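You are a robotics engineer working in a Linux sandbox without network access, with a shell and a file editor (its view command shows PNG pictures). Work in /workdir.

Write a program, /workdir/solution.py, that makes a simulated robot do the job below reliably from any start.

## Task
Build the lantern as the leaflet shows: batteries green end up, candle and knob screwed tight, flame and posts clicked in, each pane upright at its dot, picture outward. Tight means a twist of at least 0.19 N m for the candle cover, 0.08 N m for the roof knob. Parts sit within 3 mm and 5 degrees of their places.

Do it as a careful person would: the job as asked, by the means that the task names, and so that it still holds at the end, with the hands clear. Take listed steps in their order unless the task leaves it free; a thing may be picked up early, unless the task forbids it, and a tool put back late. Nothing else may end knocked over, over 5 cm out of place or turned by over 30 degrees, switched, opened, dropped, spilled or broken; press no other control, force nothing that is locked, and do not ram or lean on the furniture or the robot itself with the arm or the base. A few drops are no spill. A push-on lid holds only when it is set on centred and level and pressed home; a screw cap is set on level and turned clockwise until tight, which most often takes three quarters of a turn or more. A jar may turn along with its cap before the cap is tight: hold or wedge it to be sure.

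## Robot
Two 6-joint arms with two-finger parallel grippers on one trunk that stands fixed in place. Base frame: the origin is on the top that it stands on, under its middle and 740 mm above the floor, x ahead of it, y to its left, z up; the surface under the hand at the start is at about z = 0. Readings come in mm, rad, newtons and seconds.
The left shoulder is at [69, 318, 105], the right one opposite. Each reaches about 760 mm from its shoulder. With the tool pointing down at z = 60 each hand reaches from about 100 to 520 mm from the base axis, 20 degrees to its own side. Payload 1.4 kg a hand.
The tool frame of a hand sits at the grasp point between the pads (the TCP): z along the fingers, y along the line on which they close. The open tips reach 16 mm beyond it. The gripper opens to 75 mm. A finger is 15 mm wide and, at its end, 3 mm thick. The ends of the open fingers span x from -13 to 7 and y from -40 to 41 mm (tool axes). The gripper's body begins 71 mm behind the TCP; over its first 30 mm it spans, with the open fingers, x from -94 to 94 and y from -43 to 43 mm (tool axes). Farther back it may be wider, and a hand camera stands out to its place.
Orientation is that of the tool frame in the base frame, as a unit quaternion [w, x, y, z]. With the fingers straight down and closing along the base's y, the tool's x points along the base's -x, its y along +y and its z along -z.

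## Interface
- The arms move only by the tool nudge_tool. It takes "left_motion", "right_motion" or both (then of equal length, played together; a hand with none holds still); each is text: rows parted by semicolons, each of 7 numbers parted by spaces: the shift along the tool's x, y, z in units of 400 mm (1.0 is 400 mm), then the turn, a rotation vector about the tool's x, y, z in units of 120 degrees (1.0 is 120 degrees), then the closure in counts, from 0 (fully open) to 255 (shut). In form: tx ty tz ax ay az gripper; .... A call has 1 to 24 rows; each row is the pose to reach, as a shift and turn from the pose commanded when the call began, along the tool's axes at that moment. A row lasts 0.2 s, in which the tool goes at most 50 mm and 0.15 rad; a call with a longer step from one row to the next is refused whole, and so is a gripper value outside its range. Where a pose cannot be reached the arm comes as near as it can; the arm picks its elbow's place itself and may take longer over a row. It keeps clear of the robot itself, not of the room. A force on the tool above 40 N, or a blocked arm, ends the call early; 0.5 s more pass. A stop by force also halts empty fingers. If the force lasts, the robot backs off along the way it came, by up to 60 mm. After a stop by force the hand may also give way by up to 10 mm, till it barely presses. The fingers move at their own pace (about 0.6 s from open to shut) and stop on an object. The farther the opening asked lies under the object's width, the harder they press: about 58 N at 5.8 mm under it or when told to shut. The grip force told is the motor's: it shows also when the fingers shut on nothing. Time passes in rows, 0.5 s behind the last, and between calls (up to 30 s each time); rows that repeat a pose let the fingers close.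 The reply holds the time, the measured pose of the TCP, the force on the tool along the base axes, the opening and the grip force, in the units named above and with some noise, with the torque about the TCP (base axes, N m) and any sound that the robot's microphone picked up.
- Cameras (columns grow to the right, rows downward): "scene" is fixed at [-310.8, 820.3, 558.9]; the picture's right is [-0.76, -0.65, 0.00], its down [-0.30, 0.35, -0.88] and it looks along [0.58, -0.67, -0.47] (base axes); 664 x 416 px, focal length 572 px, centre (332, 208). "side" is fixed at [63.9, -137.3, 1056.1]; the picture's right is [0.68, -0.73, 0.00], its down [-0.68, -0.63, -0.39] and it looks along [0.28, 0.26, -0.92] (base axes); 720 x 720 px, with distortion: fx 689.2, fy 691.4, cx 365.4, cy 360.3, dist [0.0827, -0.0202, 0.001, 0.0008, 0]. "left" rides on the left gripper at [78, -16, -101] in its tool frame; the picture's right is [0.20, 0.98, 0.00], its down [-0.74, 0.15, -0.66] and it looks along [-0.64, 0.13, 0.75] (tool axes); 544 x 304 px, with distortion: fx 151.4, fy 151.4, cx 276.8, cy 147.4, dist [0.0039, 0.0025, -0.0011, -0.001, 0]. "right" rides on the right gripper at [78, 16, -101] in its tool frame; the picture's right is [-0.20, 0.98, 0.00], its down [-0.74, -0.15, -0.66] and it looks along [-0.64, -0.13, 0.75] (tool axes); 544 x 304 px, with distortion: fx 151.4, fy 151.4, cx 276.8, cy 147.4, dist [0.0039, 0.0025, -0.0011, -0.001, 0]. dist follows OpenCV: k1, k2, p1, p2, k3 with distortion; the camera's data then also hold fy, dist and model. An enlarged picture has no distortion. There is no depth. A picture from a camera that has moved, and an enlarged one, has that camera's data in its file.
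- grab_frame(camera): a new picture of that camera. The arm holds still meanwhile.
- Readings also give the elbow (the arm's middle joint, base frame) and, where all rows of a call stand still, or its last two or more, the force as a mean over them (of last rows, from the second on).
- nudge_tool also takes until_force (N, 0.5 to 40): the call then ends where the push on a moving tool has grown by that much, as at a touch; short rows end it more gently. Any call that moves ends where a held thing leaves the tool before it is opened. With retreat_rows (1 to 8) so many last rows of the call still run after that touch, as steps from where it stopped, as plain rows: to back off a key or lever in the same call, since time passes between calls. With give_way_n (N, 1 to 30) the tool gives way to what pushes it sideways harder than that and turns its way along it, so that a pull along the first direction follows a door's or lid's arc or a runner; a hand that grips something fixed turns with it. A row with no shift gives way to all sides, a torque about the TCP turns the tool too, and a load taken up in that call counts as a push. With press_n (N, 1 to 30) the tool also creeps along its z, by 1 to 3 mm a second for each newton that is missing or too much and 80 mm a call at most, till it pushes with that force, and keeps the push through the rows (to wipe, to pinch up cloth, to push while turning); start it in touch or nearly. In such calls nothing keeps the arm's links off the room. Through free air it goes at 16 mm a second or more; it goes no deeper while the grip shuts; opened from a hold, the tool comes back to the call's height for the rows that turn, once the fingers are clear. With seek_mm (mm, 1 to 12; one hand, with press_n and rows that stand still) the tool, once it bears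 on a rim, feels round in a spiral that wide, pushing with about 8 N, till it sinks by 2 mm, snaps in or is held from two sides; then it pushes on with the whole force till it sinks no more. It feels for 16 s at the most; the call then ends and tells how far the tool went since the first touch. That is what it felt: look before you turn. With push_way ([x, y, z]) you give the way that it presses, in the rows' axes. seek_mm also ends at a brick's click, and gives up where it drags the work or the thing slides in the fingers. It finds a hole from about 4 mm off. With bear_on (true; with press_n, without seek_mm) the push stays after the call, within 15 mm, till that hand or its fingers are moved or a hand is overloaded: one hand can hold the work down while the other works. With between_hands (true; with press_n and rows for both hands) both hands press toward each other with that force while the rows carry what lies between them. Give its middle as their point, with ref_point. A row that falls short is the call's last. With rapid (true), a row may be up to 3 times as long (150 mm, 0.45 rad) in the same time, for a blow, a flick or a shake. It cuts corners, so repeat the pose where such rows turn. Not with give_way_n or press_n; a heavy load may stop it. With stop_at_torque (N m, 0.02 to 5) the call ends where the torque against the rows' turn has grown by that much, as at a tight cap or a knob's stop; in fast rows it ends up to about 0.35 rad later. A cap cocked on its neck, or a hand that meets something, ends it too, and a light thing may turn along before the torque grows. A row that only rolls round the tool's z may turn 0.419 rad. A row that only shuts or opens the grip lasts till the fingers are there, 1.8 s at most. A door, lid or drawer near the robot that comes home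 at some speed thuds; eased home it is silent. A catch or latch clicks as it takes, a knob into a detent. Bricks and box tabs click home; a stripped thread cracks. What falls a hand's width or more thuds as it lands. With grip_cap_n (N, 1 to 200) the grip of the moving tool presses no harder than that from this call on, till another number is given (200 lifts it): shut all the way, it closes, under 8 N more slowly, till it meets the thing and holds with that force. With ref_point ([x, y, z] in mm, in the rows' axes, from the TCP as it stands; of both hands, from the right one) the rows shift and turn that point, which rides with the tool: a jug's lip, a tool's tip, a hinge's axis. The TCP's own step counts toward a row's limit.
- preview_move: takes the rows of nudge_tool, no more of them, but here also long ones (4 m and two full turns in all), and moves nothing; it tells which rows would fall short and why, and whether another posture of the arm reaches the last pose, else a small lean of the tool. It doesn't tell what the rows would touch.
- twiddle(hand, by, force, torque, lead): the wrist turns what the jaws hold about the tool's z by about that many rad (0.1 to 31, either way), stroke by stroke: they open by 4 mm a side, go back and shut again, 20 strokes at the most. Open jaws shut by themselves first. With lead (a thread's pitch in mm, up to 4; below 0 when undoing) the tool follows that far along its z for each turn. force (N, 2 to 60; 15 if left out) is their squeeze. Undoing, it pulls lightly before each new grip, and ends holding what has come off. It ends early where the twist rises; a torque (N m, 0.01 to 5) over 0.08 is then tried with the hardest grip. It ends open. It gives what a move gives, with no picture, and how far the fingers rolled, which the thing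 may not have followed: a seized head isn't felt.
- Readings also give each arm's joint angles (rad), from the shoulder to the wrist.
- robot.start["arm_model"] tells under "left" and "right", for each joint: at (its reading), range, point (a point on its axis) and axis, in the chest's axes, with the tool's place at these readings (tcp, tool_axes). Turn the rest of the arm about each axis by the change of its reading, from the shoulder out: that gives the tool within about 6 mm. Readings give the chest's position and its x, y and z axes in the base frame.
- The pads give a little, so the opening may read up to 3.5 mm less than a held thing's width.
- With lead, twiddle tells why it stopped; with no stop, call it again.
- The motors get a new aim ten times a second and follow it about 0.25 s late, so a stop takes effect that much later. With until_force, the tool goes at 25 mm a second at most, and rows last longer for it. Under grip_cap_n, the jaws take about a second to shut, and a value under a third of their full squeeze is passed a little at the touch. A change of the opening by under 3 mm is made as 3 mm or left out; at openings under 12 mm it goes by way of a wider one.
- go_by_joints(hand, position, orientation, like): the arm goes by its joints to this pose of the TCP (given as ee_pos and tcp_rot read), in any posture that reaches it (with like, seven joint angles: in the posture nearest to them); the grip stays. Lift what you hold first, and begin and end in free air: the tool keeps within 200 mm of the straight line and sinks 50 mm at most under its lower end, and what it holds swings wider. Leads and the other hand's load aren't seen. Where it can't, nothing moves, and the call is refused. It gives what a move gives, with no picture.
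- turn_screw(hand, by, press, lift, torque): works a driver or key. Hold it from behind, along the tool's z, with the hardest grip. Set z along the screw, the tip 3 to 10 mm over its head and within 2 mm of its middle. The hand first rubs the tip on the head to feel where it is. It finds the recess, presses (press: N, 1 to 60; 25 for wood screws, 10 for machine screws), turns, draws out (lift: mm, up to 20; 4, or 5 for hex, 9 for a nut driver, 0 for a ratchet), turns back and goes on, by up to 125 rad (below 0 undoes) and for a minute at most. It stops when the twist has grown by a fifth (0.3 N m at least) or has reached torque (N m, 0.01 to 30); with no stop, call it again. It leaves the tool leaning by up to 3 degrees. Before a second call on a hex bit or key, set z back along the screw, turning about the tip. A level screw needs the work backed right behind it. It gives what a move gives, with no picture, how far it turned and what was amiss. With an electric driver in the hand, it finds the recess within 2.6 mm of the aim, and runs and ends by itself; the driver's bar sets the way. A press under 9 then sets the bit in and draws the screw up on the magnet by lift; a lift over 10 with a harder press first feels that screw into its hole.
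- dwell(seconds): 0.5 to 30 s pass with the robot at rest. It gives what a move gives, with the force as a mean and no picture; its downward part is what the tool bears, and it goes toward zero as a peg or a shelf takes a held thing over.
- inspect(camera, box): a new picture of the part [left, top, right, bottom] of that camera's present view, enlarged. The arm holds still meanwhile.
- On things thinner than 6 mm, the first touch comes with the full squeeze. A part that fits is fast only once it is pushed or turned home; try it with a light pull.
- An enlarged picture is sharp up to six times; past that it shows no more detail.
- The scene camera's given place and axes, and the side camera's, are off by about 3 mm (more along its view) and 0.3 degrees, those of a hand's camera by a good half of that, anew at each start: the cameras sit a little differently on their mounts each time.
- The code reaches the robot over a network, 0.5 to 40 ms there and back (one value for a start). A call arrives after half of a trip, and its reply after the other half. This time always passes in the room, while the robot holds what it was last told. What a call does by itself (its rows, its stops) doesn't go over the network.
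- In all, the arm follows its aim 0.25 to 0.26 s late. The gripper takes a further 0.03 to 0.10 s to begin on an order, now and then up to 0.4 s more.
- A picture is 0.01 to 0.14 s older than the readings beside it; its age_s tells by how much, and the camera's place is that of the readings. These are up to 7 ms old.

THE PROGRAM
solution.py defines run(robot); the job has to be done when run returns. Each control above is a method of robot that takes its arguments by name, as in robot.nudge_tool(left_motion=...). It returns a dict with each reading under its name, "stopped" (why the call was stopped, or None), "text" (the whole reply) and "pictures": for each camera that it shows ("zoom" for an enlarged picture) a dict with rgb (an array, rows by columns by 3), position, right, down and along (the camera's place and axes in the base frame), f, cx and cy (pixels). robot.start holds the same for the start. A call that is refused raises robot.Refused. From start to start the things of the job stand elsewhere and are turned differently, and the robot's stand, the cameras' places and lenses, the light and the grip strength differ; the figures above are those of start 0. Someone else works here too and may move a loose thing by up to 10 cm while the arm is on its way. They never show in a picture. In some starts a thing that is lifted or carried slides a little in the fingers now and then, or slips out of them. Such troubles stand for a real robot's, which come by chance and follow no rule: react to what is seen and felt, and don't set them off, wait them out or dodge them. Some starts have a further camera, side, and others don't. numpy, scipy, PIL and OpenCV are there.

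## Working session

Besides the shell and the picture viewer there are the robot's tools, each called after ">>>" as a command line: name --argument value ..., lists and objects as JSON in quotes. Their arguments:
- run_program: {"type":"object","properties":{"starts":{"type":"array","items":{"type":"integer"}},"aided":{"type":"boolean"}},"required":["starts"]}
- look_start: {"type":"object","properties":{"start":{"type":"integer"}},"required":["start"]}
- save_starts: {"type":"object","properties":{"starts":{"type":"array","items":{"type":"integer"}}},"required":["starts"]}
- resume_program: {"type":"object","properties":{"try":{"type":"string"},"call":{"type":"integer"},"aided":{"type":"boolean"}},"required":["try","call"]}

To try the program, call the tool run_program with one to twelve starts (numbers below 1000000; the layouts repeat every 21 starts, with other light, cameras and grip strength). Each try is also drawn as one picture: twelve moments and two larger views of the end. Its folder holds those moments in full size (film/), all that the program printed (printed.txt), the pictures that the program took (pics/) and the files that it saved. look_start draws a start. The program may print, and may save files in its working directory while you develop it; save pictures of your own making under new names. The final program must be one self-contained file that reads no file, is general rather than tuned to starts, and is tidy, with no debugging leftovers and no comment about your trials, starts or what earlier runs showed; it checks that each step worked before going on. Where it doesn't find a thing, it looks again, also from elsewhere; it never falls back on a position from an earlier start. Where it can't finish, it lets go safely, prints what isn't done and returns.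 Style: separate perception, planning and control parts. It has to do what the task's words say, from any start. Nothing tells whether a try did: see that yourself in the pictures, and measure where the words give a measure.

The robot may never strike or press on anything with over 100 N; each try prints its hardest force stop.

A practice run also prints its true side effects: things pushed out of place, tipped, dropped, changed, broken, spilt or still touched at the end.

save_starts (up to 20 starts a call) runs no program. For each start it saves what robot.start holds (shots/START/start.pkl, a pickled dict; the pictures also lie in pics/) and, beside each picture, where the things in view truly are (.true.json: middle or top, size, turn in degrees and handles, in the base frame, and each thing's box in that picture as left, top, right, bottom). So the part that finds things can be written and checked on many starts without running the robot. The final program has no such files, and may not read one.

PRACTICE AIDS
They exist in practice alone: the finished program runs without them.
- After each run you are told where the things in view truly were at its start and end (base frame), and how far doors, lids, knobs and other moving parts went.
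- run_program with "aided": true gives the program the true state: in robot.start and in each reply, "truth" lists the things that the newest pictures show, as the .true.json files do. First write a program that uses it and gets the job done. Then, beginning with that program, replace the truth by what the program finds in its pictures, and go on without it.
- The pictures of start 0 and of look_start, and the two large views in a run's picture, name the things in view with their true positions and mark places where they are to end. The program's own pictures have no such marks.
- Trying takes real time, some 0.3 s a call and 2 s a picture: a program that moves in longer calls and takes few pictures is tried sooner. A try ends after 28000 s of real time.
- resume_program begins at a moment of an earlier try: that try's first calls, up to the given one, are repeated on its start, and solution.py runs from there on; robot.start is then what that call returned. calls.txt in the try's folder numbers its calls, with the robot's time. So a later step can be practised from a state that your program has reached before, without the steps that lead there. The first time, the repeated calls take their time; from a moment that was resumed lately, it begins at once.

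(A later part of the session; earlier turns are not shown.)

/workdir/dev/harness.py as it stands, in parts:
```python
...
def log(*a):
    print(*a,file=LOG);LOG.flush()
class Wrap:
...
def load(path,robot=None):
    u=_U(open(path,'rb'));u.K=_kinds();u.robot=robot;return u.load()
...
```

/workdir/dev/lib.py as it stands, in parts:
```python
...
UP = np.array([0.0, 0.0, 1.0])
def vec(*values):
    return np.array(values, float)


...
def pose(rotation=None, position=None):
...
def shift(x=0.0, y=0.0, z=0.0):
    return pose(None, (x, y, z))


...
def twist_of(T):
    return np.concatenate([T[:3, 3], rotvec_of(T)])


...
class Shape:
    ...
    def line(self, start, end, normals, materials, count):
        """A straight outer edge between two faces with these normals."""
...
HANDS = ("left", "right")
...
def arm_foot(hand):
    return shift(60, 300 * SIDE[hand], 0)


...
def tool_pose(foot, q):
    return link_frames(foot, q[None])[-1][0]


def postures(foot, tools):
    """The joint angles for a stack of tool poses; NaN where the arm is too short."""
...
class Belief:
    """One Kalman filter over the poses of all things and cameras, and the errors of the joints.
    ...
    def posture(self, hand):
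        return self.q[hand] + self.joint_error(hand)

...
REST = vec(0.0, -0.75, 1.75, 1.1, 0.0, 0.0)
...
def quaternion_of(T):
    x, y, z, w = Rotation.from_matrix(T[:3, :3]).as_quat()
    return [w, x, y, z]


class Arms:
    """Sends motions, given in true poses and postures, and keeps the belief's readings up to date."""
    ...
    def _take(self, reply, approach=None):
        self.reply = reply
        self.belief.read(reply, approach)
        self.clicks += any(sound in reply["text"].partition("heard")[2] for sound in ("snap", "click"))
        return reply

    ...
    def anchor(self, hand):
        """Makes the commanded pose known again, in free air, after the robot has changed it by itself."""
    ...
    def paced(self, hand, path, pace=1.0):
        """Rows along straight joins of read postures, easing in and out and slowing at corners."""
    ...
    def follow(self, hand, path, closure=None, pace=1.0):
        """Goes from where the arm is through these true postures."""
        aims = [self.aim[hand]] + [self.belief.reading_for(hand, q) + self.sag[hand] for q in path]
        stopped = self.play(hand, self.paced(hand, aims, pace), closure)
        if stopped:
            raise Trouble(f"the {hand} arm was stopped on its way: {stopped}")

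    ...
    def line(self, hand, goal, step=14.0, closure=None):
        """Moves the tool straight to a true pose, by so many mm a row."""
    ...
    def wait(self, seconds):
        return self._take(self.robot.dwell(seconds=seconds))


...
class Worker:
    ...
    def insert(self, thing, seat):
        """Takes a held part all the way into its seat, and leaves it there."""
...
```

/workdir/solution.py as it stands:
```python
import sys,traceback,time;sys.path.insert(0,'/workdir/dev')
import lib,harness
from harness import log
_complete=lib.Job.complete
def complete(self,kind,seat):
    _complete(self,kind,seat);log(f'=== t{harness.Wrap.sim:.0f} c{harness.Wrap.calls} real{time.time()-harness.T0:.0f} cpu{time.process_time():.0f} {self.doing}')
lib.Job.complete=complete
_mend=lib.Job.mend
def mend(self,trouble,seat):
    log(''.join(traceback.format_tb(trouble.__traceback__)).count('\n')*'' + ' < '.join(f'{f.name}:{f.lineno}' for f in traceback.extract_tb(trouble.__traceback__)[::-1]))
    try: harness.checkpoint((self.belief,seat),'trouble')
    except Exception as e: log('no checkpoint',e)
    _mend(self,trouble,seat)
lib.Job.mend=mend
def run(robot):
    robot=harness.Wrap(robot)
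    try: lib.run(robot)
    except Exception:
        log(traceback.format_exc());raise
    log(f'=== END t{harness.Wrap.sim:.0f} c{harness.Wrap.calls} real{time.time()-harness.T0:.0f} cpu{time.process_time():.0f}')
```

View /workdir/view/a.jpg

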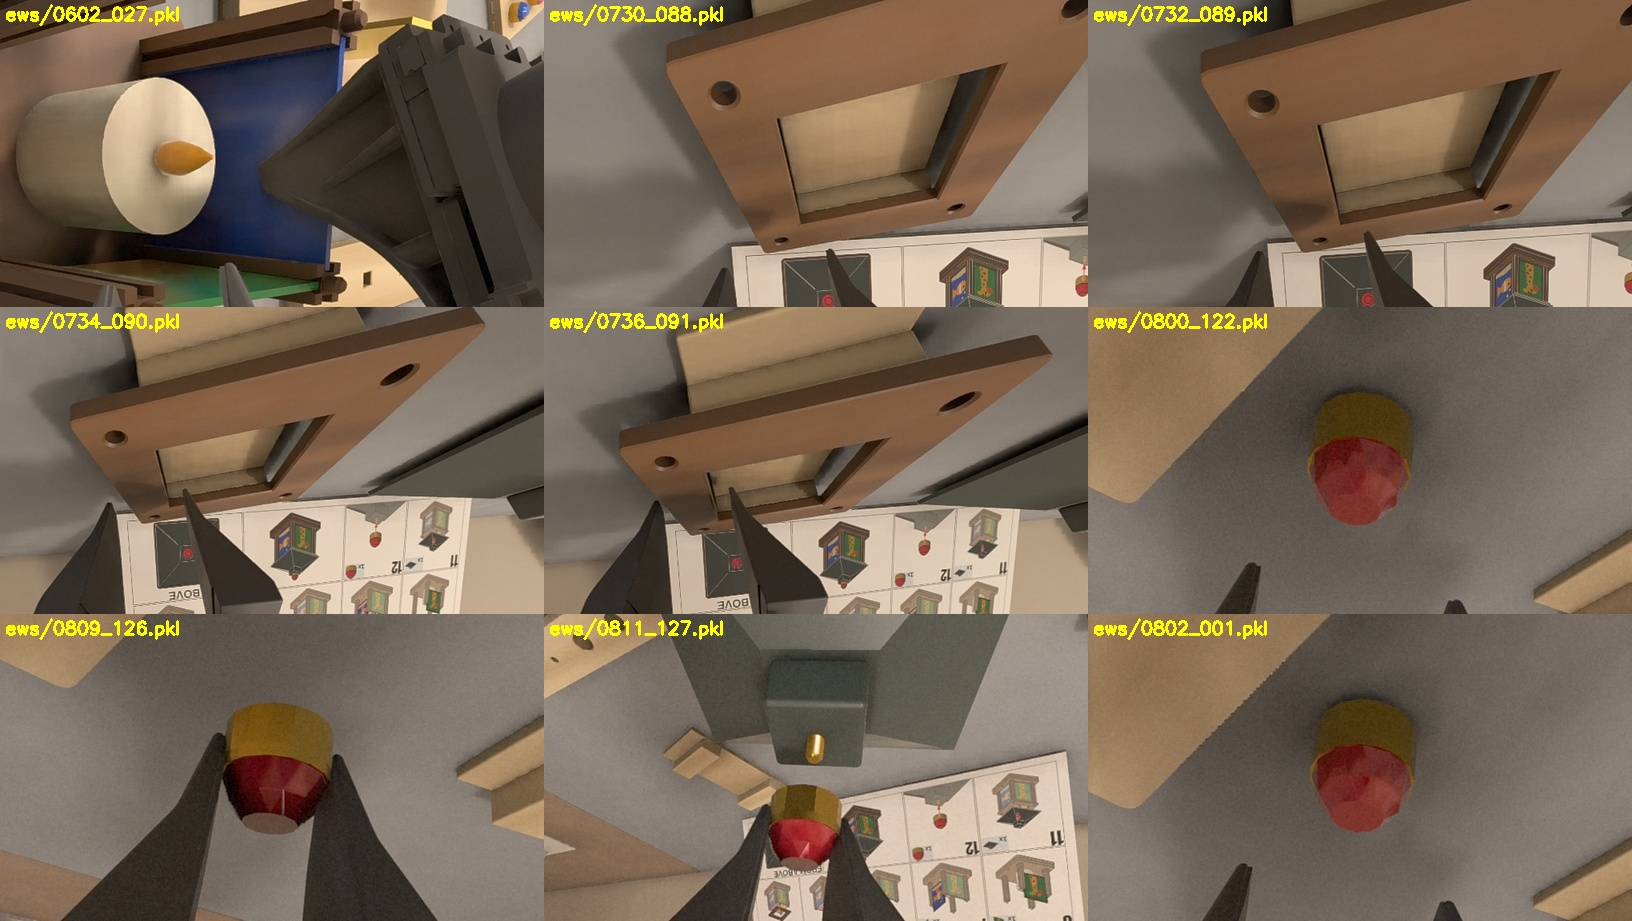

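```bash
cd /workdir && python3 - <<'EOF'
import cv2,numpy as np,glob
r='runs/029_start126/'
P=sorted(glob.glob(r+'pics/*_zoom.png'),key=lambda p:int(p.split('/')[-1].split('_')[0]))
print(len(P),P[-1],P[0])
import re
L=[l for l in open(r+'calls.txt')]
print(L[1338:1343],L[1353:1357])
ims=[cv2.imread(r+f'dbg/{n}.jpg') for n in ('1341_643','1342_644','1355_649','1356_650')]
ims=[cv2.resize(i,(700,int(700*i.shape[0]/i.shape[1]))) for i in ims]
cv2.imwrite('view/a.jpg',np.vstack([np.hstack(ims[:2]),np.hstack(ims[2:])]))
EOF
```

```text
912 runs/029_start126/pics/1760_zoom.png runs/029_start126/pics/008_zoom.png
['1339 1092.0 s inspect\n', '1340 1092.8 s nudge_tool\n', '1341 1092.9 s inspect\n', '1342 1093.0 s inspect\n', '1343 1093.9 s nudge_tool\n'] ['1354 1104.2 s nudge_tool\n', '1355 1104.3 s inspect\n', '1356 1104.3 s inspect\n', '1357 1108.1 s nudge_tool\n']
```

View /workdir/view/a.jpg

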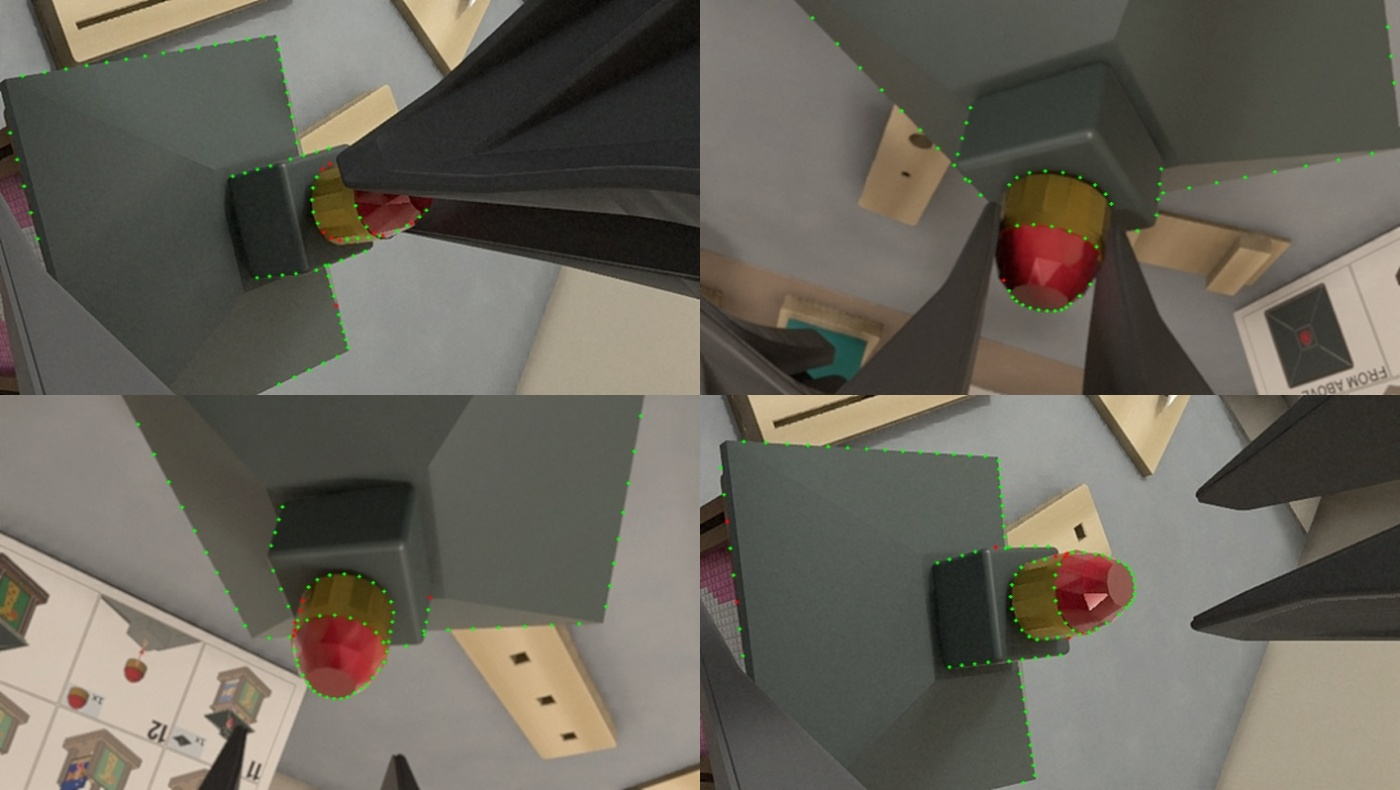

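```bash
cd /workdir && for r in 029_start126 029_start127 029_start128; do echo "#### $r"; awk '/found/{p=1} /plan knob/{p=0} p' runs/$r/log.txt | grep -v '^  [cv][0-9]' | grep -v -E 'found|plan|detour|slid' | sed 's/  */ /g; s/\(0\.[0-9][0-9]\)[0-9]*/\1/g' | cut -c1-100 | awk '/^===/{print $5,$6,$7,$8;next}{printf "%s",$0}' | sed 's/cpu[0-9]*/ ==>/' | cut -c1-900; done
```

```text
#### 029_start126
 aim [0.57 7.03] aim [0.74 4.49] down [ 0.67 -3.83] push 3 [ 0.63 -0.1 ] False DONE middle battery [ 0.36 -0.31] ==> middle battery 
 aim [2.71 2.3 ] aim [1.6 2.7] down [ 0.27 -5.42] push 3 [ 0.6 -0.1] False DONE second battery [ 0.36 -0.39] ==> second battery 
 aim [0.62 9.17] aim [0.83 5.51] down [ 0.83 -1.03] down [ 0.73 -1.49] aim [ 1.65 -0.5 ] jolted battery 0.64 0.85 aim [0.54 2.87] down [2.33 2.01] aim [1.42 6.75] aim [1.34 6.68] down [2.59 0.36] aim [1.46 3.31] aim [1. 3.79] down [2.21 0.15] aim [1.3 3.11] aim [1.35 5.6 ] down [1.85 1.06] down [ 1.35 -0.59] aim [1.14 3.28] aim [0.47 3.97] down [ 1.08 -0.38] down [ 1.31 -0.66] aim [0.15 4.78] aim [1.31 5.32] down [ 0.74 -0.54] down [ 0.75 -1.33] aim [0.32 1.77] aim [0.35 2.68] down [ 1.35 -0.6 ] down [ 1.34 -0.68] aim [1.65 3.38] aim [0.58 4.66] down [ 0.36 -2.23] down [ 0.28 -4.98] push 3 [ 0.67 -0.21] False DONE third battery [ 0.14 -0.36] ==> third battery 
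 aim [0.53 6.34] aim [0.79 4.02] down [ 0.32 -2.79] down [ 0.55 -6.62] aim [1.1 7.75] aim [0.31 4.37] down [ 0.59 -2.63] down [ 0.67 -6.74] screw [2. 1.97 0.01 4.09] screw [1.8 1.69 0.13 3.06] screw [1.1 1.09 0.07 2.7 ] screw [0.5 0.49 0.09 2.5 ] screw [0.5 0.49 0.14 2.27] screw [0.5 0.49 0.02 1.87] screw [0.5 0.49 0.06 1.64] screw [0.5 0.48 0.04 1.41] screw [0.5 0.49 0.1 1.25] screw [0.5 0.49 0.11 1. ] screw [0.2 0.19 0.06 0.91] screw [0.2 0.19 0.08 0.84] screw [0.2 0.19 0.05 0.77] screw [0.2 0.19 0.08 0.7 ] screw [0.2 0.18 0.24 0.64] screw [0.2 0.16 0.24 0.59] screw [0.2 0.15 0.52 0.47] screw [ 0.2 -0. 0.53 0.5 ] DONE candle cover [0.08 0.54] ==> candle cover 
 jolted flame 0.14 0.93 aim [1.17 6.32] aim [0.94 3.33] jolted flame 0.53 0.72 down [0.83 0.23] down [ 1.06 -0.29] jolted candle cover 0.20 0.62 aim [0.87 0.35] aim [0.53 1.32] down [2. 0.15] down [ 1.93 -0.08] aim [0.16 4.24] aim [0.77 4.92] down [2.04 0.49] aim [0.51 5.92] aim [0.95 4.45] down [1.34 0.49] down [ 1.55 -0.13] jolted candle cover 0.20 0.62 aim [1.21 0.93] aim [0.86 4.44] down [0.9 0.03] down [ 1.44 -0.19] jolted candle cover 0.64 0.96 aim [1.81 5.66] jolted flame 0.42 0.77 aim [1.07 5.47] down [ 0.66 -0.28] down [ 0.82 -0.44] jolted candle cover 0.31 0.9 aim [ 0.82 -0.14] aim [0.97 4.48] down [2.96 0.6 ] aim [0.55 6.75] aim [1.87 6.33] down [0.74 0.64] down [ 0.68 -0.14] jolted flame 0.38 0.8 aim [1.02 7.05] aim [2.73 6.1 ] down [0.4 0.16] down [ 0.19 -0.34] push 12 [0.55 4.56] False push 20 [0.74 0.39] True DONE flame [0.14 0.45] ==> flame  
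 aim [1.12 6.72] aim [0.79 3.91] down [ 0.21 -4.02] push 12 [0.29 1.41] False push 20 [0.18 0.24] True DONE post 1 [0.18 0.27] ==> post 1 
 aim [1.6 7.41] aim [1.14 4.18] down [ 0.75 -2.76] down [ 0.27 -8.19] push 12 [0.12 0.22] True DONE post 2 [0.14 0.28] ==> post 2 
 aim [1.59 8.06] aim [1.05 5.88] down [ 0.29 -2.76] down [ 0.44 -7.36] push 12 [0.27 0.02] True DONE post 3 [0.29 0.19] ==> post 3 
 aim [0.71 6.68] aim [1.26 3.89] down [ 0.28 -3.52] push 12 [0.26 1.73] False push 20 [0.39 0.43] True DONE post 4 [0.18 0.42] ==> post 4 
 aim [0.96 5.1 ] aim [0.88 3.32] down [ 0.37 -4.42] lower [ 0.55 77.38] lower [ 0.41 50.21] lower [ 0.41 22.03] push 3 [0.72 0.37] False DONE giraffe pane [ 0.18 -0.13] ==> giraffe pane 
 aim [0.79 5.07] aim [0.65 3.24] down [ 0.62 -4.22] lower [ 0.16 77.44] lower [ 0.4 49.74] lower [ 0.25 22.42] push 3 [0.23 0.11] False DONE fish pane [ 0.28 -0.03] ==> fish pane 
 aim [1.07 6.22] aim [1.49 2.83] down [ 0.71 -3.7 ] lower [ 0.97 77.38] lower [ 0.5 49.16] lower [ 0.34 20.16] push 3 [0.13 0.12] False DONE flower pane [0.24 0. ] ==> flower pane 
 aim [2.88 5.67] aim [1.64 4.19] down [ 1.06 -4.13] lower [ 0.68 76.9 ] lower [ 1.14 49.16] lower [ 0.89 21.84] push 3 [ 1.74 -0.42] False DONE butterfly pane [ 0.2 -0.41] ==> butterfly pane 
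 aim [1.34 4.27] aim [0.47 4.41] down [ 0.52 -6.31] push 3 [0.42 0.59] False DONE top frame [0.39 0.06] ==> top frame 
 aim [2.68 3.53] aim [2.69 2.44] down [ 0.88 -3.26] push 3 [ 1.05 -0.05] False DONE roof [ 0.75 -0.45] ==> roof  
#### 029_start127
 aim [0.22 6.52] aim [0.9 4.36] down [ 0.22 -4.1 ] push 3 [ 0.23 -0.19] False DONE middle battery [ 0.45 -0.36] ==> middle battery 
 aim [1.58 7.02] aim [0.73 3.41] down [ 0.33 -4.37] push 3 [ 0.65 -0.26] False DONE second battery [ 0.45 -0.56] ==> second battery 
 aim [0.91 6.83] aim [0.51 3.31] down [ 0.39 -4.16] push 3 [ 0.17 -0.35] False DONE third battery [ 0.14 -0.53] ==> third battery 
 aim [1.59 2.02] jolted base 0.01 0.85 aim [2.08 3.65] down [ 2.93 -4.08] aim [ 1.81 10.91] aim [1.43 4.83] down [ 0.44 -5.37] aim [0.49 3.08] aim [1.31 1.38] down [ 0.5 -3.76] screw [0.4 0.39 0.08 4.68] screw [1.6 1.58 0.09 3.94] screw [1.5 1.48 0.07 3.21] screw [1.2 1.19 0.11 2.69] screw [0.3 0.3 0.11 2.53] screw [0.5 0.5 0.09 2.38] screw [0.5 0.49 0.13 2.22] screw [0.5 0.48 0.11 1.88] screw [0.2 0.19 0.14 1.77] screw [0.5 0.48 0.02 1.53] screw [0.5 0.49 0.14 1.39] screw [0.5 0.49 0.14 1.12] screw [0.2 0.19 0.07 1.02] screw [ 0.2 0.21 -0.08 0.97] screw [0.2 0.19 0.06 0.84] screw [0.2 0.19 0.12 0.79] screw [0.2 0.18 0.17 0.74] screw [0.2 0.18 0.3 0.65] screw [0.2 0.17 0.34 0.55] screw [0.2 0.05 0.53 0.51] DONE candle cover [0.02 0.45] ==> candle cover 
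 jolted candle cover 0.02 0.92 jolted flame 0.03 0.69 aim [ 2.12 10.57] aim [1.01 4.26] down [0.69 1.27] down [0.57 0.68] push 12 [0.12 5.33] False push 20 [0.33 3.68] False push 27 [0.27 0.46] True DONE flame [0.44 0.7 ] ==> flame  
 aim [1.34 8.14] aim [1.25 5.07] down [ 0.64 -3.32] push 12 [0.24 0.29] True DONE post 1 [0.05 0.26] ==> post 1 
 aim [0.81 6.33] aim [0.33 4.45] down [ 0.54 -2.95] push 12 [0.36 1.29] False push 20 [0.25 0.18] True DONE post 2 [0.16 0.11] ==> post 2 
 aim [1.09 7.82] aim [0.08 4.46] down [ 0.16 -3.65] push 12 [0.29 1.44] False push 20 [0.31 1.3 ] False again post 0.10 [0.15 1.31] push 12 [0.38 1.36] False push 20 [0.38 0.19] True DONE post 3 [0.22 0.21] ==> post 3 
 aim [2.26 4.45] aim [2.77 2.45] down [ 0.53 -4.62] push 12 [0.4 1.48] False push 20 [0.09 0.12] True DONE post 4 [0.08 0.2 ] ==> post 4 
 aim [2.33 5.29] aim [1.69 3.24] down [ 0.61 -4.93] lower [ 0.71 77.35] lower [ 1.02 49.39] lower [ 0.63 21.37] push 3 [ 0.92 -0.03] False DONE giraffe pane [ 0.54 -0.35] ==> giraffe pane 
 aim [3.24 3.94] aim [1.61 3.3 ] down [ 1.47 -4.49] lower [ 0.69 75.46] lower [ 0.51 46.39] lower [ 0.45 16.95] push 3 [ 1.17 -0.28] False DONE fish pane [ 0.32 -0.35] ==> fish pane 
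 aim [2.92 4.47] aim [1.41 2.56] down [ 0.6 -4.82] lower [ 0.87 77.22] lower [ 0.97 48.76] lower [ 1. 20.59] push 3 [ 2.13 -0.37] False DONE flower pane [ 0.47 -0.33] ==> flower pane 
 aim [2.37 5.17] aim [1.9 2.71] down [ 0.86 -4.09] lower [ 0.51 77.41] lower [ 0.68 49. ] lower [ 0.93 19.98] push 3 [ 0.11 -0.17] False DONE butterfly pane [ 0.11 -0.51] ==> butterfly pane 
 aim [1.27 3.27] aim [0.95 2.41] down [ 0.64 -2.03] down [ 0.52 -6.67] push 3 [0.3 0.57] False DONE top frame [ 0.35 -0.33] ==> top frame 
 aim [2.46 3.1 ] aim [1.33 3.45] down [ 0.88 -3.47] push 3 [2.91 1.3 ] False DONE roof [0.7 0.19] ==> roof  
#### 029_start128
 aim [0.64 8.31] aim [0.71 4.24] down [ 0.65 -3.14] push 3 [0.03 0.05] False DONE middle battery [ 0.09 -0.38] ==> middle battery 
 aim [0.87 4.27] aim [0.7 3.26] down [ 0.46 -1.76] down [ 0.18 -6.4 ] push 3 [ 0.35 -0.32] False DONE second battery [ 0.29 -0.29] ==> second battery 
 aim [2.31 7.19] aim [0.51 3.5 ] down [ 0.65 -3.19] push 3 [0.29 0.03] False DONE third battery [ 0.16 -0.14] ==> third battery 
 aim [1.05 6.78] aim [0.71 4.5 ] down [ 1.43 -4.05] aim [1.13 6.93] aim [0.59 3.81] down [ 0.24 -4.21] screw [2. 1.97 0.09 4.01] screw [1.7 1.68 0.08 3.13] screw [1.1 1.08 0.1 2.7 ] screw [0.5 0.49 0.08 2.42] screw [0.5 0.49 0.05 2.21] screw [0.5 0.49 0.11 1.85] screw [0.5 0.47 0.09 1.7 ] screw [0.5 0.48 0.05 1.49] screw [0.5 0.49 0.09 1.25] screw [0.5 0.49 0.05 1.02] screw [0.2 0.19 0.06 0.95] screw [0.2 0.19 0.06 0.81] screw [0.2 0.2 0.08 0.74] screw [0.2 0.2 0.04 0.66] screw [0.2 0.18 0.2 0.56] screw [0.2 0.17 0.2 0.53] screw [0.2 0.16 0.34 0.43] screw [0.2 0. 0.52 0.51] DONE candle cover [0.04 0.42] ==> candle cover 
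 aim [0.74 9.48] aim [0.92 7.51] down [0.9 1.43] down [0.2 0.56] push 12 [0.1 4.14] False push 20 [0.13 0.61] True DONE flame [0.1 0.07] ==> flame  
 aim [2.3 4.75] aim [1.04 2.96] down [ 0.27 -3.95] push 12 [0.4 1.32] False push 20 [0.26 0.32] True DONE post 1 [0.27 0.06] ==> post 1 
 aim [1.12 6.76] aim [1.9 4.71] down [ 2.19 -0.81] aim [1.94 4.07] aim [1.16 3.97] down [ 0.64 -2.88] push 12 [0.14 1.2 ] False push 20 [0.56 0.45] True DONE post 2 [ 0.21 -0.29] ==> post 2 
 aim [0.36 8.77] aim [0.19 3.77] down [ 0.65 -2.52] down [ 0.52 -7.07] push 12 [0.31 1.08] False push 20 [ 0.28 -0.08] True DONE post 3 [0.11 0.23] ==> post 3 
 aim [0.37 6.96] aim [0.14 4.07] down [ 0.53 -3.87] push 12 [0.09 1.57] False push 20 [0.09 0.53] True DONE post 4 [0.12 0.34] ==> post 4 
 aim [2.33 6.15] aim [1.47 2.25] down [ 0.99 -4.95] lower [ 0.91 75.2 ] lower [ 0.39 46.45] lower [ 0.84 17.33] push 3 [ 0.47 -0.19] False DONE giraffe pane [ 0.4 -0.4] ==> giraffe pane 
 aim [0.51 5.25] aim [0.57 3.27] down [ 0.37 -3.82] lower [ 0.16 78.48] lower [ 0.8 50.76] lower [ 0.31 23.85] push 3 [ 0.6 -0.05] False DONE fish pane [ 0.12 -0.35] ==> fish pane 
 aim [0.26 5.54] aim [0.18 3.53] down [ 0.89 -3. ] lower [ 0.76 79.83] lower [ 1.33 52.79] lower [ 0.86 26.15] push 3 [ 0.91 -0.05] False DONE flower pane [ 0.24 -0.37] ==> flower pane 
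 aim [0.99 5.85] aim [1.65 2.82] down [ 1.04 -3.76] lower [ 0.72 79.37] lower [ 1.2 51.5] lower [ 0.68 24.36] push 3 [ 0.58 -0.09] False DONE butterfly pane [ 0.1 -0.28] ==> butterfly pane 
 aim [1.35 1.28] aim [1.33 0.85] down [ 0.68 -4.58] push 3 [0.7 1.87] False push 8 [ 0.23 -0.2 ] False DONE top frame [ 0.45 -0.41] ==> top frame 
 aim [3.11 7.42] aim [1.19 3.39] down [ 2.28 -3.36] push 3 [1.84 0.6 ] False DONE roof [ 0.51 -0.24] ==> roof  
```

```bash
cd /workdir && cat > dev/exp_fric.py <<'EOF'
import sys,pickle;sys.path.insert(0,'/workdir/dev')
from lib import *
import lib,harness
def run(robot):
    robot=harness.Wrap(robot);b=Belief(robot.start);arms=Arms(robot,b);D=[];rng=np.random.default_rng(0)
    def play(h,rows,tag):
        a0,q0=arms.aim[h].copy(),b.q[h].copy();arms.play(h,rows);r=arms.reply
        D.append((h,tag,a0,q0,np.array(rows),b.q[h].copy(),r['time_s'],r[h+'_force'],r[h+'_ft_torque']))
    for h in HANDS:
        arms.anchor(h);arms.follow(h,[b.posture(h)-vec(0,.5,0,0,0,0),REST],closure=0)
    for h,Q in (('left',[(-.3,.15,1.6,1.0,.1,.3),(.2,-.3,2.0,.2,.5,-.6)]),('right',[(.6,.3,1.3,1.2,-.2,.5)])):
        for q in map(np.array,Q):
            play(h,arms.paced(h,[arms.aim[h],q]),'far')
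            for k in range(36):
                s=(.003,.008,.02,.05)[k%4];a=q+s*rng.standard_normal(6) if k%4==3 else arms.aim[h]+s*rng.standard_normal(6)
                n=(1,1,3,5)[rng.integers(4)] if k%4<3 else 5
                play(h,list(np.linspace(arms.aim[h],a,n+1)[1:]),'small')
                if k%6==5:
                    q0=b.q[h].copy();arms.wait(2.0);D.append((h,'wait',arms.aim[h].copy(),q0,arms.aim[h][None].copy(),b.q[h].copy(),arms.reply['time_s'],0,0))
        play(h,arms.paced(h,[arms.aim[h],REST]),'far')
    pickle.dump(D,open('fric.pkl','wb'))
EOF
cp dev/exp_fric.py solution.py
```

```text
(no output)
```

>>> run_program --starts '[126,127,128]' --aided true

```text
start 126: the program ran to its end; ended at 193 s after 135 calls; force stops 0; side effects: none; picture: runs/030_start126/film.png
truly, at the start (base frame, mm): lantern base middle [221.0, 150.0, 19.0], turned -102.0 degrees; battery middle [282.0, -222.0, 25.0], turned -90.0 degrees; battery middle [339.0, 188.0, 25.0], turned -105.0 degrees; battery middle [167.0, 41.0, 25.0], turned -52.0 degrees; giraffe pane middle [173.0, 376.0, 60.0], turned -118.0 degrees; fish pane middle [304.0, 443.0, 60.0], turned -118.0 degrees; flower pane middle [234.0, 480.0, 60.0], turned -118.0 degrees; butterfly pane middle [248.0, 337.0, 60.0], turned -118.0 degrees; top frame middle [469.0, -102.0, 22.0], turned -74.0 degrees; lantern roof middle [475.0, 148.0, 35.0], turned -83.0 degrees; candle cover middle [103.0, -57.0, 31.0], turned -174.0 degrees; flame tip middle [330.0, -76.0, 6.0], turned 18.0 degrees; lantern post middle [463.0, 445.0, 71.0], turned -114.0 degrees; lantern post middle [443.0, 397.0, 71.0], turned -114.0 degrees; lantern post middle [422.0, 350.0, 71.0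], turned -114.0 degrees; lantern post middle [401.0, 302.0, 71.0], turned -114.0 degrees
truly, at the end (base frame, mm): lantern base middle [221.0, 150.0, 19.0], turned -102.0 degrees; battery middle [282.0, -222.0, 25.0], turned -90.0 degrees; battery middle [339.0, 188.0, 25.0], turned -105.0 degrees; battery middle [167.0, 41.0, 25.0], turned -52.0 degrees; giraffe pane middle [173.0, 376.0, 60.0], turned -118.0 degrees; fish pane middle [304.0, 443.0, 60.0], turned -118.0 degrees; flower pane middle [234.0, 480.0, 60.0], turned -118.0 degrees; butterfly pane middle [248.0, 337.0, 60.0], turned -118.0 degrees; top frame middle [469.0, -102.0, 22.0], turned -74.0 degrees; lantern roof middle [475.0, 148.0, 35.0], turned -83.0 degrees; candle cover middle [103.0, -57.0, 31.0], turned -174.0 degrees; flame tip middle [330.0, -76.0, 6.0], turned 18.0 degrees; lantern post middle [463.0, 445.0, 71.0], turned -114.0 degrees; lantern post middle [443.0, 397.0, 71.0], turned -114.0 degrees; lantern post middle [422.0, 350.0, 71.0], turned -114.0 degrees; lantern post middle [401.0, 302.0, 71.0], turned -114.0 degrees

start 127: the program ran to its end; ended at 193 s after 135 calls; force stops 0; side effects: none; picture: runs/030_start127/film.png
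truly, at the start (base frame, mm): lantern base middle [233.0, 188.0, 19.0], turned -8.0 degrees; battery middle [181.0, 44.0, 25.0], turned 73.0 degrees; battery middle [129.0, 14.0, 25.0], turned 53.0 degrees; battery middle [331.0, -78.0, 25.0], turned -104.0 degrees; giraffe pane middle [286.0, 352.0, 60.0], turned -96.0 degrees; fish pane middle [382.0, 463.0, 60.0], turned -96.0 degrees; flower pane middle [302.0, 470.0, 60.0], turned -96.0 degrees; butterfly pane middle [370.0, 343.0, 60.0], turned -96.0 degrees; top frame middle [442.0, -164.0, 22.0], turned -119.0 degrees; lantern roof middle [432.0, 150.0, 35.0], turned -154.0 degrees; candle cover middle [473.0, -23.0, 31.0], turned -11.0 degrees; flame tip middle [124.0, -56.0, 6.0], turned 68.0 degrees; lantern post middle [509.0, 490.0, 71.0], turned -82.0 degrees; lantern post middle [516.0, 438.0, 71.0], turned -82.0 degrees; lantern post middle [523.0, 387.0, 71.0], turned -82.0 degrees; lantern post middle [530.0, 335.0, 71.0], turned -82.0 degrees
truly, at the end (base frame, mm): lantern base middle [233.0, 188.0, 19.0], turned -8.0 degrees; battery middle [181.0, 44.0, 25.0], turned 73.0 degrees; battery middle [129.0, 14.0, 25.0], turned 53.0 degrees; battery middle [331.0, -78.0, 25.0], turned -104.0 degrees; giraffe pane middle [286.0, 352.0, 60.0], turned -96.0 degrees; fish pane middle [382.0, 463.0, 60.0], turned -96.0 degrees; flower pane middle [302.0, 470.0, 60.0], turned -96.0 degrees; butterfly pane middle [370.0, 343.0, 60.0], turned -96.0 degrees; top frame middle [442.0, -164.0, 22.0], turned -119.0 degrees; lantern roof middle [432.0, 150.0, 35.0], turned -154.0 degrees; candle cover middle [473.0, -23.0, 31.0], turned -11.0 degrees; flame tip middle [124.0, -56.0, 6.0], turned 68.0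 degrees; lantern post middle [509.0, 490.0, 71.0], turned -82.0 degrees; lantern post middle [516.0, 438.0, 71.0], turned -82.0 degrees; lantern post middle [523.0, 387.0, 71.0], turned -82.0 degrees; lantern post middle [530.0, 335.0, 71.0], turned -82.0 degrees

start 128: the program ran to its end; ended at 192 s after 135 calls; force stops 0; side effects: none; picture: runs/030_start128/film.png
truly, at the start (base frame, mm): lantern base middle [264.0, 161.0, 19.0], turned 75.0 degrees; battery middle [425.0, 266.0, 25.0], turned -45.0 degrees; battery middle [446.0, 232.0, 25.0], turned -4.0 degrees; battery middle [374.0, -64.0, 25.0], turned -23.0 degrees; giraffe pane middle [283.0, 362.0, 60.0], turned -95.0 degrees; fish pane middle [378.0, 474.0, 60.0], turned -95.0 degrees; flower pane middle [298.0, 481.0, 60.0], turned -95.0 degrees; butterfly pane middle [367.0, 355.0, 60.0], turned -95.0 degrees; top frame middle [474.0, -175.0, 22.0], turned -97.0 degrees; lantern roof middle [458.0, 53.0, 35.0], turned -83.0 degrees; candle cover middle [143.0, -62.0, 31.0], turned 121.0 degrees; flame tip middle [348.0, -234.0, 6.0], turned 99.0 degrees; lantern post middle [492.0, 478.0, 71.0], turned -102.0 degrees; lantern post middle [481.0, 428.0, 71.0], turned -102.0 degrees; lantern post middle [470.0, 377.0, 71.0], turned -102.0 degrees; lantern post middle [460.0, 326.0, 71.0], turned -102.0 degrees
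truly, at the end (base frame, mm): lantern base middle [264.0, 161.0, 19.0], turned 75.0 degrees; battery middle [425.0, 266.0, 25.0], turned -45.0 degrees; battery middle [446.0, 232.0, 25.0], turned -4.0 degrees; battery middle [374.0, -64.0, 25.0], turned -23.0 degrees; giraffe pane middle [283.0, 362.0, 60.0], turned -95.0 degrees; fish pane middle [378.0, 474.0, 60.0], turned -95.0 degrees; flower pane middle [298.0, 481.0, 60.0], turned -95.0 degrees; butterfly pane middle [367.0, 355.0, 60.0], turned -95.0 degrees; top frame middle [474.0, -175.0, 22.0], turned -97.0 degrees; lantern roof middle [458.0, 53.0, 35.0], turned -83.0 degrees; candle cover middle [143.0, -62.0, 31.0], turned 121.0 degrees; flame tip middle [348.0, -234.0, 6.0], turned 99.0 degrees; lantern post middle [492.0, 478.0, 71.0], turned -102.0 degrees; lantern post middle [481.0, 428.0, 71.0], turned -102.0 degrees; lantern post middle [470.0, 377.0, 71.0], turned -102.0 degrees; lantern post middle [460.0, 326.0, 71.0], turned -102.0 degrees
```

```bash
cd /workdir && cat > dev/fa.py <<'EOF'
import pickle,numpy as np,cv2
np.set_printoptions(precision=1,suppress=True,linewidth=200)
rows=[]
for s in (126,127,128):
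    D=pickle.load(open(f'/workdir/runs/030_start{s}/fric.pkl','rb'));tiles=[]
    for j in range(6):
        im=np.full((260,260,3),255,np.uint8);cv2.line(im,(130,0),(130,260),(200,200,200));cv2.line(im,(0,130),(260,130),(200,200,200))
        for t in(-.01,.01): cv2.line(im,(0,int(130-t*6000)),(260,int(130-t*6000)),(230,230,230))
        seg=0
        for h,tag,a0,q0,R,q,*_ in D:
            if tag=='far': seg+=1
            if tag=='small':
                x=R[-1][j]-q0[j];y=R[-1][j]-q[j]
                cv2.circle(im,(int(130+np.clip(x*3000,-128,128)),int(130-y*6000)),2,[(0,0,0),(255,0,0),(0,150,0),(0,0,0),(0,0,255)][seg],-1)
        tiles.append(im)
    rows.append(np.hstack(tiles))
    print(s,'creep in 2 s (mrad)',np.abs([q-q0 for h,tag,a0,q0,R,q,*_ in D if tag=='wait']).mean(0)*1e3)
cv2.imwrite('/workdir/view/a.jpg',np.vstack(rows))
EOF
python3 dev/fa.py
```

```text
126 creep in 2 s (mrad) [0.7 0.3 0.3 0.6 0.4 0.3]
127 creep in 2 s (mrad) [0.7 0.3 0.5 0.6 0.4 0.2]
128 creep in 2 s (mrad) [0.7 0.3 0.2 0.3 0.7 0.2]
```

View /workdir/view/a.jpg

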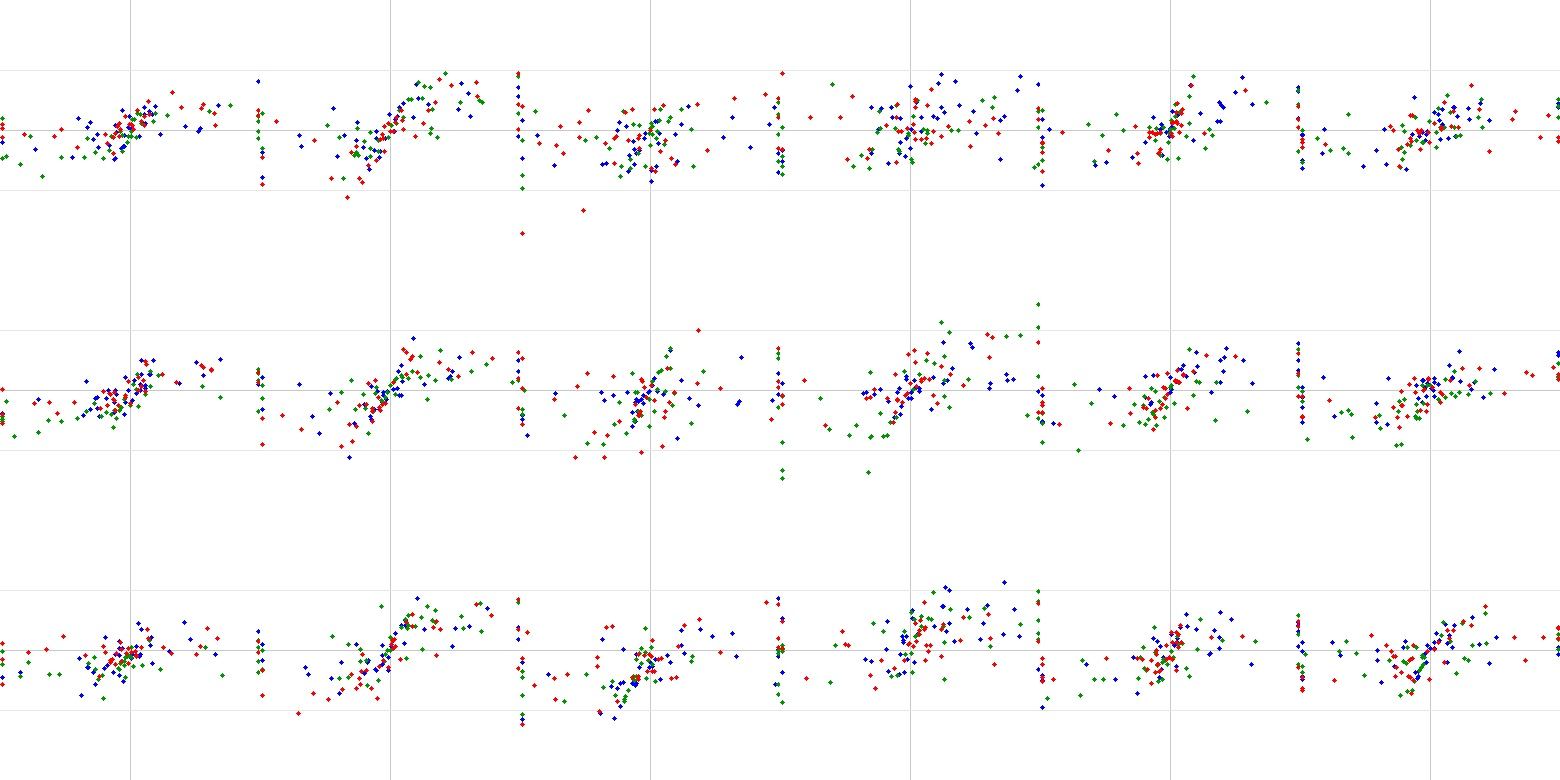

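```bash
cd /workdir && cat > dev/fb.py <<'EOF'
import pickle,numpy as np,sys
sys.path.insert(0,'/workdir/dev');from lib import *
np.set_printoptions(precision=1,suppress=True,linewidth=200)
D=pickle.load(open(f'/workdir/runs/030_start127/fric.pkl','rb'))
for h,tag,a0,q0,R,q,*_ in D[:26]:
    A,Q=tool_pose(arm_foot(h),R[-1]),tool_pose(arm_foot(h),q)
    print(tag[:4],len(R),'da',(R[-1]-a0)*1e3,'dq',(q-q0)*1e3,'lag',(R[-1]-q)*1e3,'mm',A[:3,3]-Q[:3,3])
EOF
python3 dev/fb.py | sed 's/  */ /g'
```

```text
far 8 da [-297.7 900.5 -149.5 -99.5 99.4 300.5] dq [-299.3 886.5 -134.6 -110.2 92.6 291.8] lag [-2.3 8.1 -7.9 0.2 2.3 1.7] mm [ 1.6 -1.7 -0.4]
smal 3 da [ 0.4 -0.4 1.9 0.3 -1.6 1.1] dq [ 2.2 -0.9 0.1 0.8 0.5 1.9] lag [-4.1 8.7 -6.1 -0.3 0.1 0.8] mm [ 1.2 -1.9 -1.1]
smal 3 da [ 7.6 -5.6 -10.1 -5. 0.3 -18.6] dq [ 3.4 4. -15.8 -0.8 0.3 -12.4] lag [-0. -0.9 -0.4 -4.5 0.2 -5.4] mm [ 0.9 -0.6 0.7]
smal 1 da [ -4.4 -24.9 -14.6 -10.9 -6.3 8.2] dq [ -3.6 -21.4 -13.3 -14.8 -4.1 1.9] lag [-0.8 -4.4 -1.8 -0.6 -2.1 1. ] mm [0.3 0. 2.2]
smal 5 da [-10. 99.3 -10.4 33.1 52.8 14. ] dq [ -7.7 93. -11.3 30.8 47.3 13.7] lag [-3. 1.9 -0.8 1.7 3.3 1.2] mm [-0.7 -1.5 -0.4]
smal 1 da [-2.2 -2.8 -1.4 0.7 -3. -0.6] dq [-1.6 -0.7 -1.4 2. 0.7 0.4] lag [-3.7 -0.2 -0.8 0.4 -0.4 0.2] mm [-0.3 -1.3 0.3]
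smal 1 da [-1.3 4.3 1.7 2.8 -5.2 -1. ] dq [-4.9 2.7 0.2 3.5 -8.1 -1.9] lag [-0. 1.4 0.7 -0.3 2.5 1.1] mm [-0.2 -0.3 -0.6]
wait 1 da [0. 0. 0. 0. 0. 0.] dq [-0.2 -0.4 0.3 -0.3 0.1 -0.1] lag [0.1 1.7 0.4 0. 2.4 1.2] mm [-0.1 -0.3 -0.7]
smal 5 da [ 29.9 -25.2 30.3 26.9 15.6 5.3] dq [ 24.8 -16.2 25.2 25.9 12.5 2.3] lag [ 5.2 -7.2 5.5 1. 5.5 4.2] mm [-1.2 1.5 0.9]
smal 5 da [-35.6 28.2 100.7 42.1 13.2 9.5] dq [-28.8 18. 105.7 43.4 11.8 13.6] lag [-1.6 3. 0.4 -0.3 6.9 0.1] mm [-0.6 -1.5 -0.9]
smal 5 da [-3.6 -0. 2. -3.9 1.2 1.3] dq [-3.2 -0.1 2.6 -3.8 5.2 -0.5] lag [-2.1 3.1 -0.2 -0.4 2.9 1.9] mm [-0.2 -1. -0.8]
smal 5 da [-9.5 -5.3 -3.5 -9.4 13.9 -4. ] dq [-10. -1.2 -1.9 -9.8 15.6 -3.7] lag [-1.5 -1. -1.8 0. 1.2 1.6] mm [ 0.3 -0.7 0.8]
smal 3 da [ 6.6 -5.2 31.7 26.4 12.7 -44.1] dq [ 4.3 -6.7 31.8 26.2 14.4 -42.9] lag [ 0.8 0.5 -1.9 0.3 -0.5 0.4] mm [0.6 0.2 0.3]
smal 5 da [ 56.4 -12.2 -159.1 -12.2 -159.5 -4.2] dq [ 56.3 -6.1 -156. -11.2 -154.7 -2.4] lag [ 1. -5.6 -5. -0.7 -5.4 -1.4] mm [1.4 0.8 3.3]
wait 1 da [0. 0. 0. 0. 0. 0.] dq [ 0.2 -0.3 -0.4 -0.5 0.8 -0. ] lag [ 0.8 -5.3 -4.6 -0.2 -6.2 -1.3] mm [1.3 0.9 3.1]
smal 3 da [ 2.8 0.1 6. 0.6 -1.9 -1.1] dq [ 2.7 -1.9 -0.6 1.8 -6.8 -4. ] lag [ 0.9 -3.3 2. -1.4 -1.2 1.5] mm [-0. 0.6 0.6]
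smal 3 da [ -8.7 -10.2 5. 4.6 10.4 -6. ] dq [-6.4 -2.3 0.4 3.1 5.1 -5.3] lag [ -1.4 -11.2 6.6 0.2 4. 0.8] mm [-2.1 -0.6 1.8]
smal 5 da [ -5.7 31.5 -8.7 -14.7 5. 20.6] dq [ -7.1 18. 0.2 -14.1 2.8 18.1] lag [-0.1 2.3 -2.3 -0.4 6.2 3.4] mm [ 0.4 -1.1 -0.1]
smal 5 da [ -14.5 -100.9 -38.6 -151.7 77.7 69.1] dq [ -15.9 -100.6 -33.2 -153.1 76.2 66.8] lag [ 1.3 2. -7.6 1.1 7.7 5.7] mm [ 1.2 -0.9 1.8]
smal 1 da [-0.5 -3.2 2.6 -3.8 -2.1 1.9] dq [ 2.6 0.3 0.3 -0.1 3.2 5.7] lag [-1.7 -1.5 -5.2 -2.7 2.3 1.9] mm [ 1.1 -1.4 2.6]
smal 3 da [ 3.1 -4.7 0.9 -0.6 1.6 5.6] dq [-0.2 -1.2 -2.8 0.8 0.6 5.3] lag [ 1.6 -5. -1.6 -4.1 3.3 2.1] mm [ 0.9 -0.1 2.8]
wait 1 da [0. 0. 0. 0. 0. 0.] dq [-0.2 0.2 -0.1 0.4 -0.7 0.1] lag [ 1.8 -5.2 -1.4 -4.5 4.1 2. ] mm [ 0.9 -0.1 2.9]
smal 1 da [-15.2 28.4 14.5 16.9 23.3 15.8] dq [-10.1 17.8 14.5 10.8 26.3 19.1] lag [-3.3 5.4 -1.4 1.6 1.1 -1.3] mm [-0.3 -1.5 -1.6]
smal 5 da [ 8.3 -62.6 42.3 19.2 -119. -59.7] dq [ 4.8 -53.8 42.7 13.6 -117.1 -58.1] lag [ 0.3 -3.3 -1.8 7.2 -0.9 -3. ] mm [-1.5 0.6 1.2]
smal 3 da [-1.7 -3.1 -3.1 0.8 1.1 4. ] dq [-3.5 -2. -2.9 5.9 -0.2 1.1] lag [ 2.1 -4.4 -2. 2.1 0.5 -0.1] mm [-0.2 0.8 2. ]
smal 5 da [ -0.1 8.3 11.2 9.2 -18.9 9.8] dq [ 2.6 -0.2 17.3 3.4 -17.5 3.4] lag [-0.6 4.1 -8.1 7.9 -1. 6.4] mm [0.2 0.2 0.7]
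```

```bash
cd /workdir && cat > dev/exp_fric2.py <<'EOF'
import sys,pickle;sys.path.insert(0,'/workdir/dev')
from lib import *
import lib,harness
np.set_printoptions(precision=2,suppress=True,linewidth=200)
def run(robot):
    robot=harness.Wrap(robot);b=Belief(robot.start);arms=Arms(robot,b);h='left';D={}
    arms.anchor(h);arms.follow(h,[b.posture(h)-vec(0,.5,0,0,0,0),REST],closure=0)
    q=vec(-.3,.15,1.6,1.0,.1,.3);F=arm_foot(h);T=tool_pose(F,q);arms.play(h,arms.paced(h,[arms.aim[h],q]))
    at=lambda z:postures(F,shift(0,0,z)@T)[0]
    def rec(tag,z): D.setdefault(tag,[]).append(twist_of(shift(*-T[:3,3]-z*UP)@tool_pose(F,b.q[h])@pose(T[:3,:3].T)))
    def gbj(z): arms._take(robot.go_by_joints(hand=h,position=(T[:3,3]+z*UP).tolist(),orientation=quaternion_of(T)));arms.aim[h]=at(z)
    for k in range(10): arms.play(h,[q]);rec('still1',0)
    for k in range(10): arms.play(h,[q]*5);rec('still5',0)
    for k in range(10): gbj(0);rec('gbj still',0)
    for tag,n,m,o in(('nudge1',1,0,{}),('nudge5',5,0,{}),('nudge2+4',2,4,{}),('until',3,0,dict(until_force=25)),('rapid',2,0,dict(rapid=True))):
        for k in range(16):
            z=4*(-1)**k;arms.play(h,list(np.linspace(arms.aim[h],at(z),n+1)[1:])+[at(z)]*m,**o);rec(tag+('^' if z>0 else 'v'),z)
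    for k in range(16): z=4*(-1)**k;gbj(z);rec('gbj'+('^' if z>0 else 'v'),z)
    for tag,v in D.items(): v=np.array(v)*[1,1,1,1e3,1e3,1e3];harness.log('R',tag,'mean',v.mean(0),'sd',v.std(0))
EOF
cp dev/exp_fric2.py solution.py
```

```text
(no output)
```

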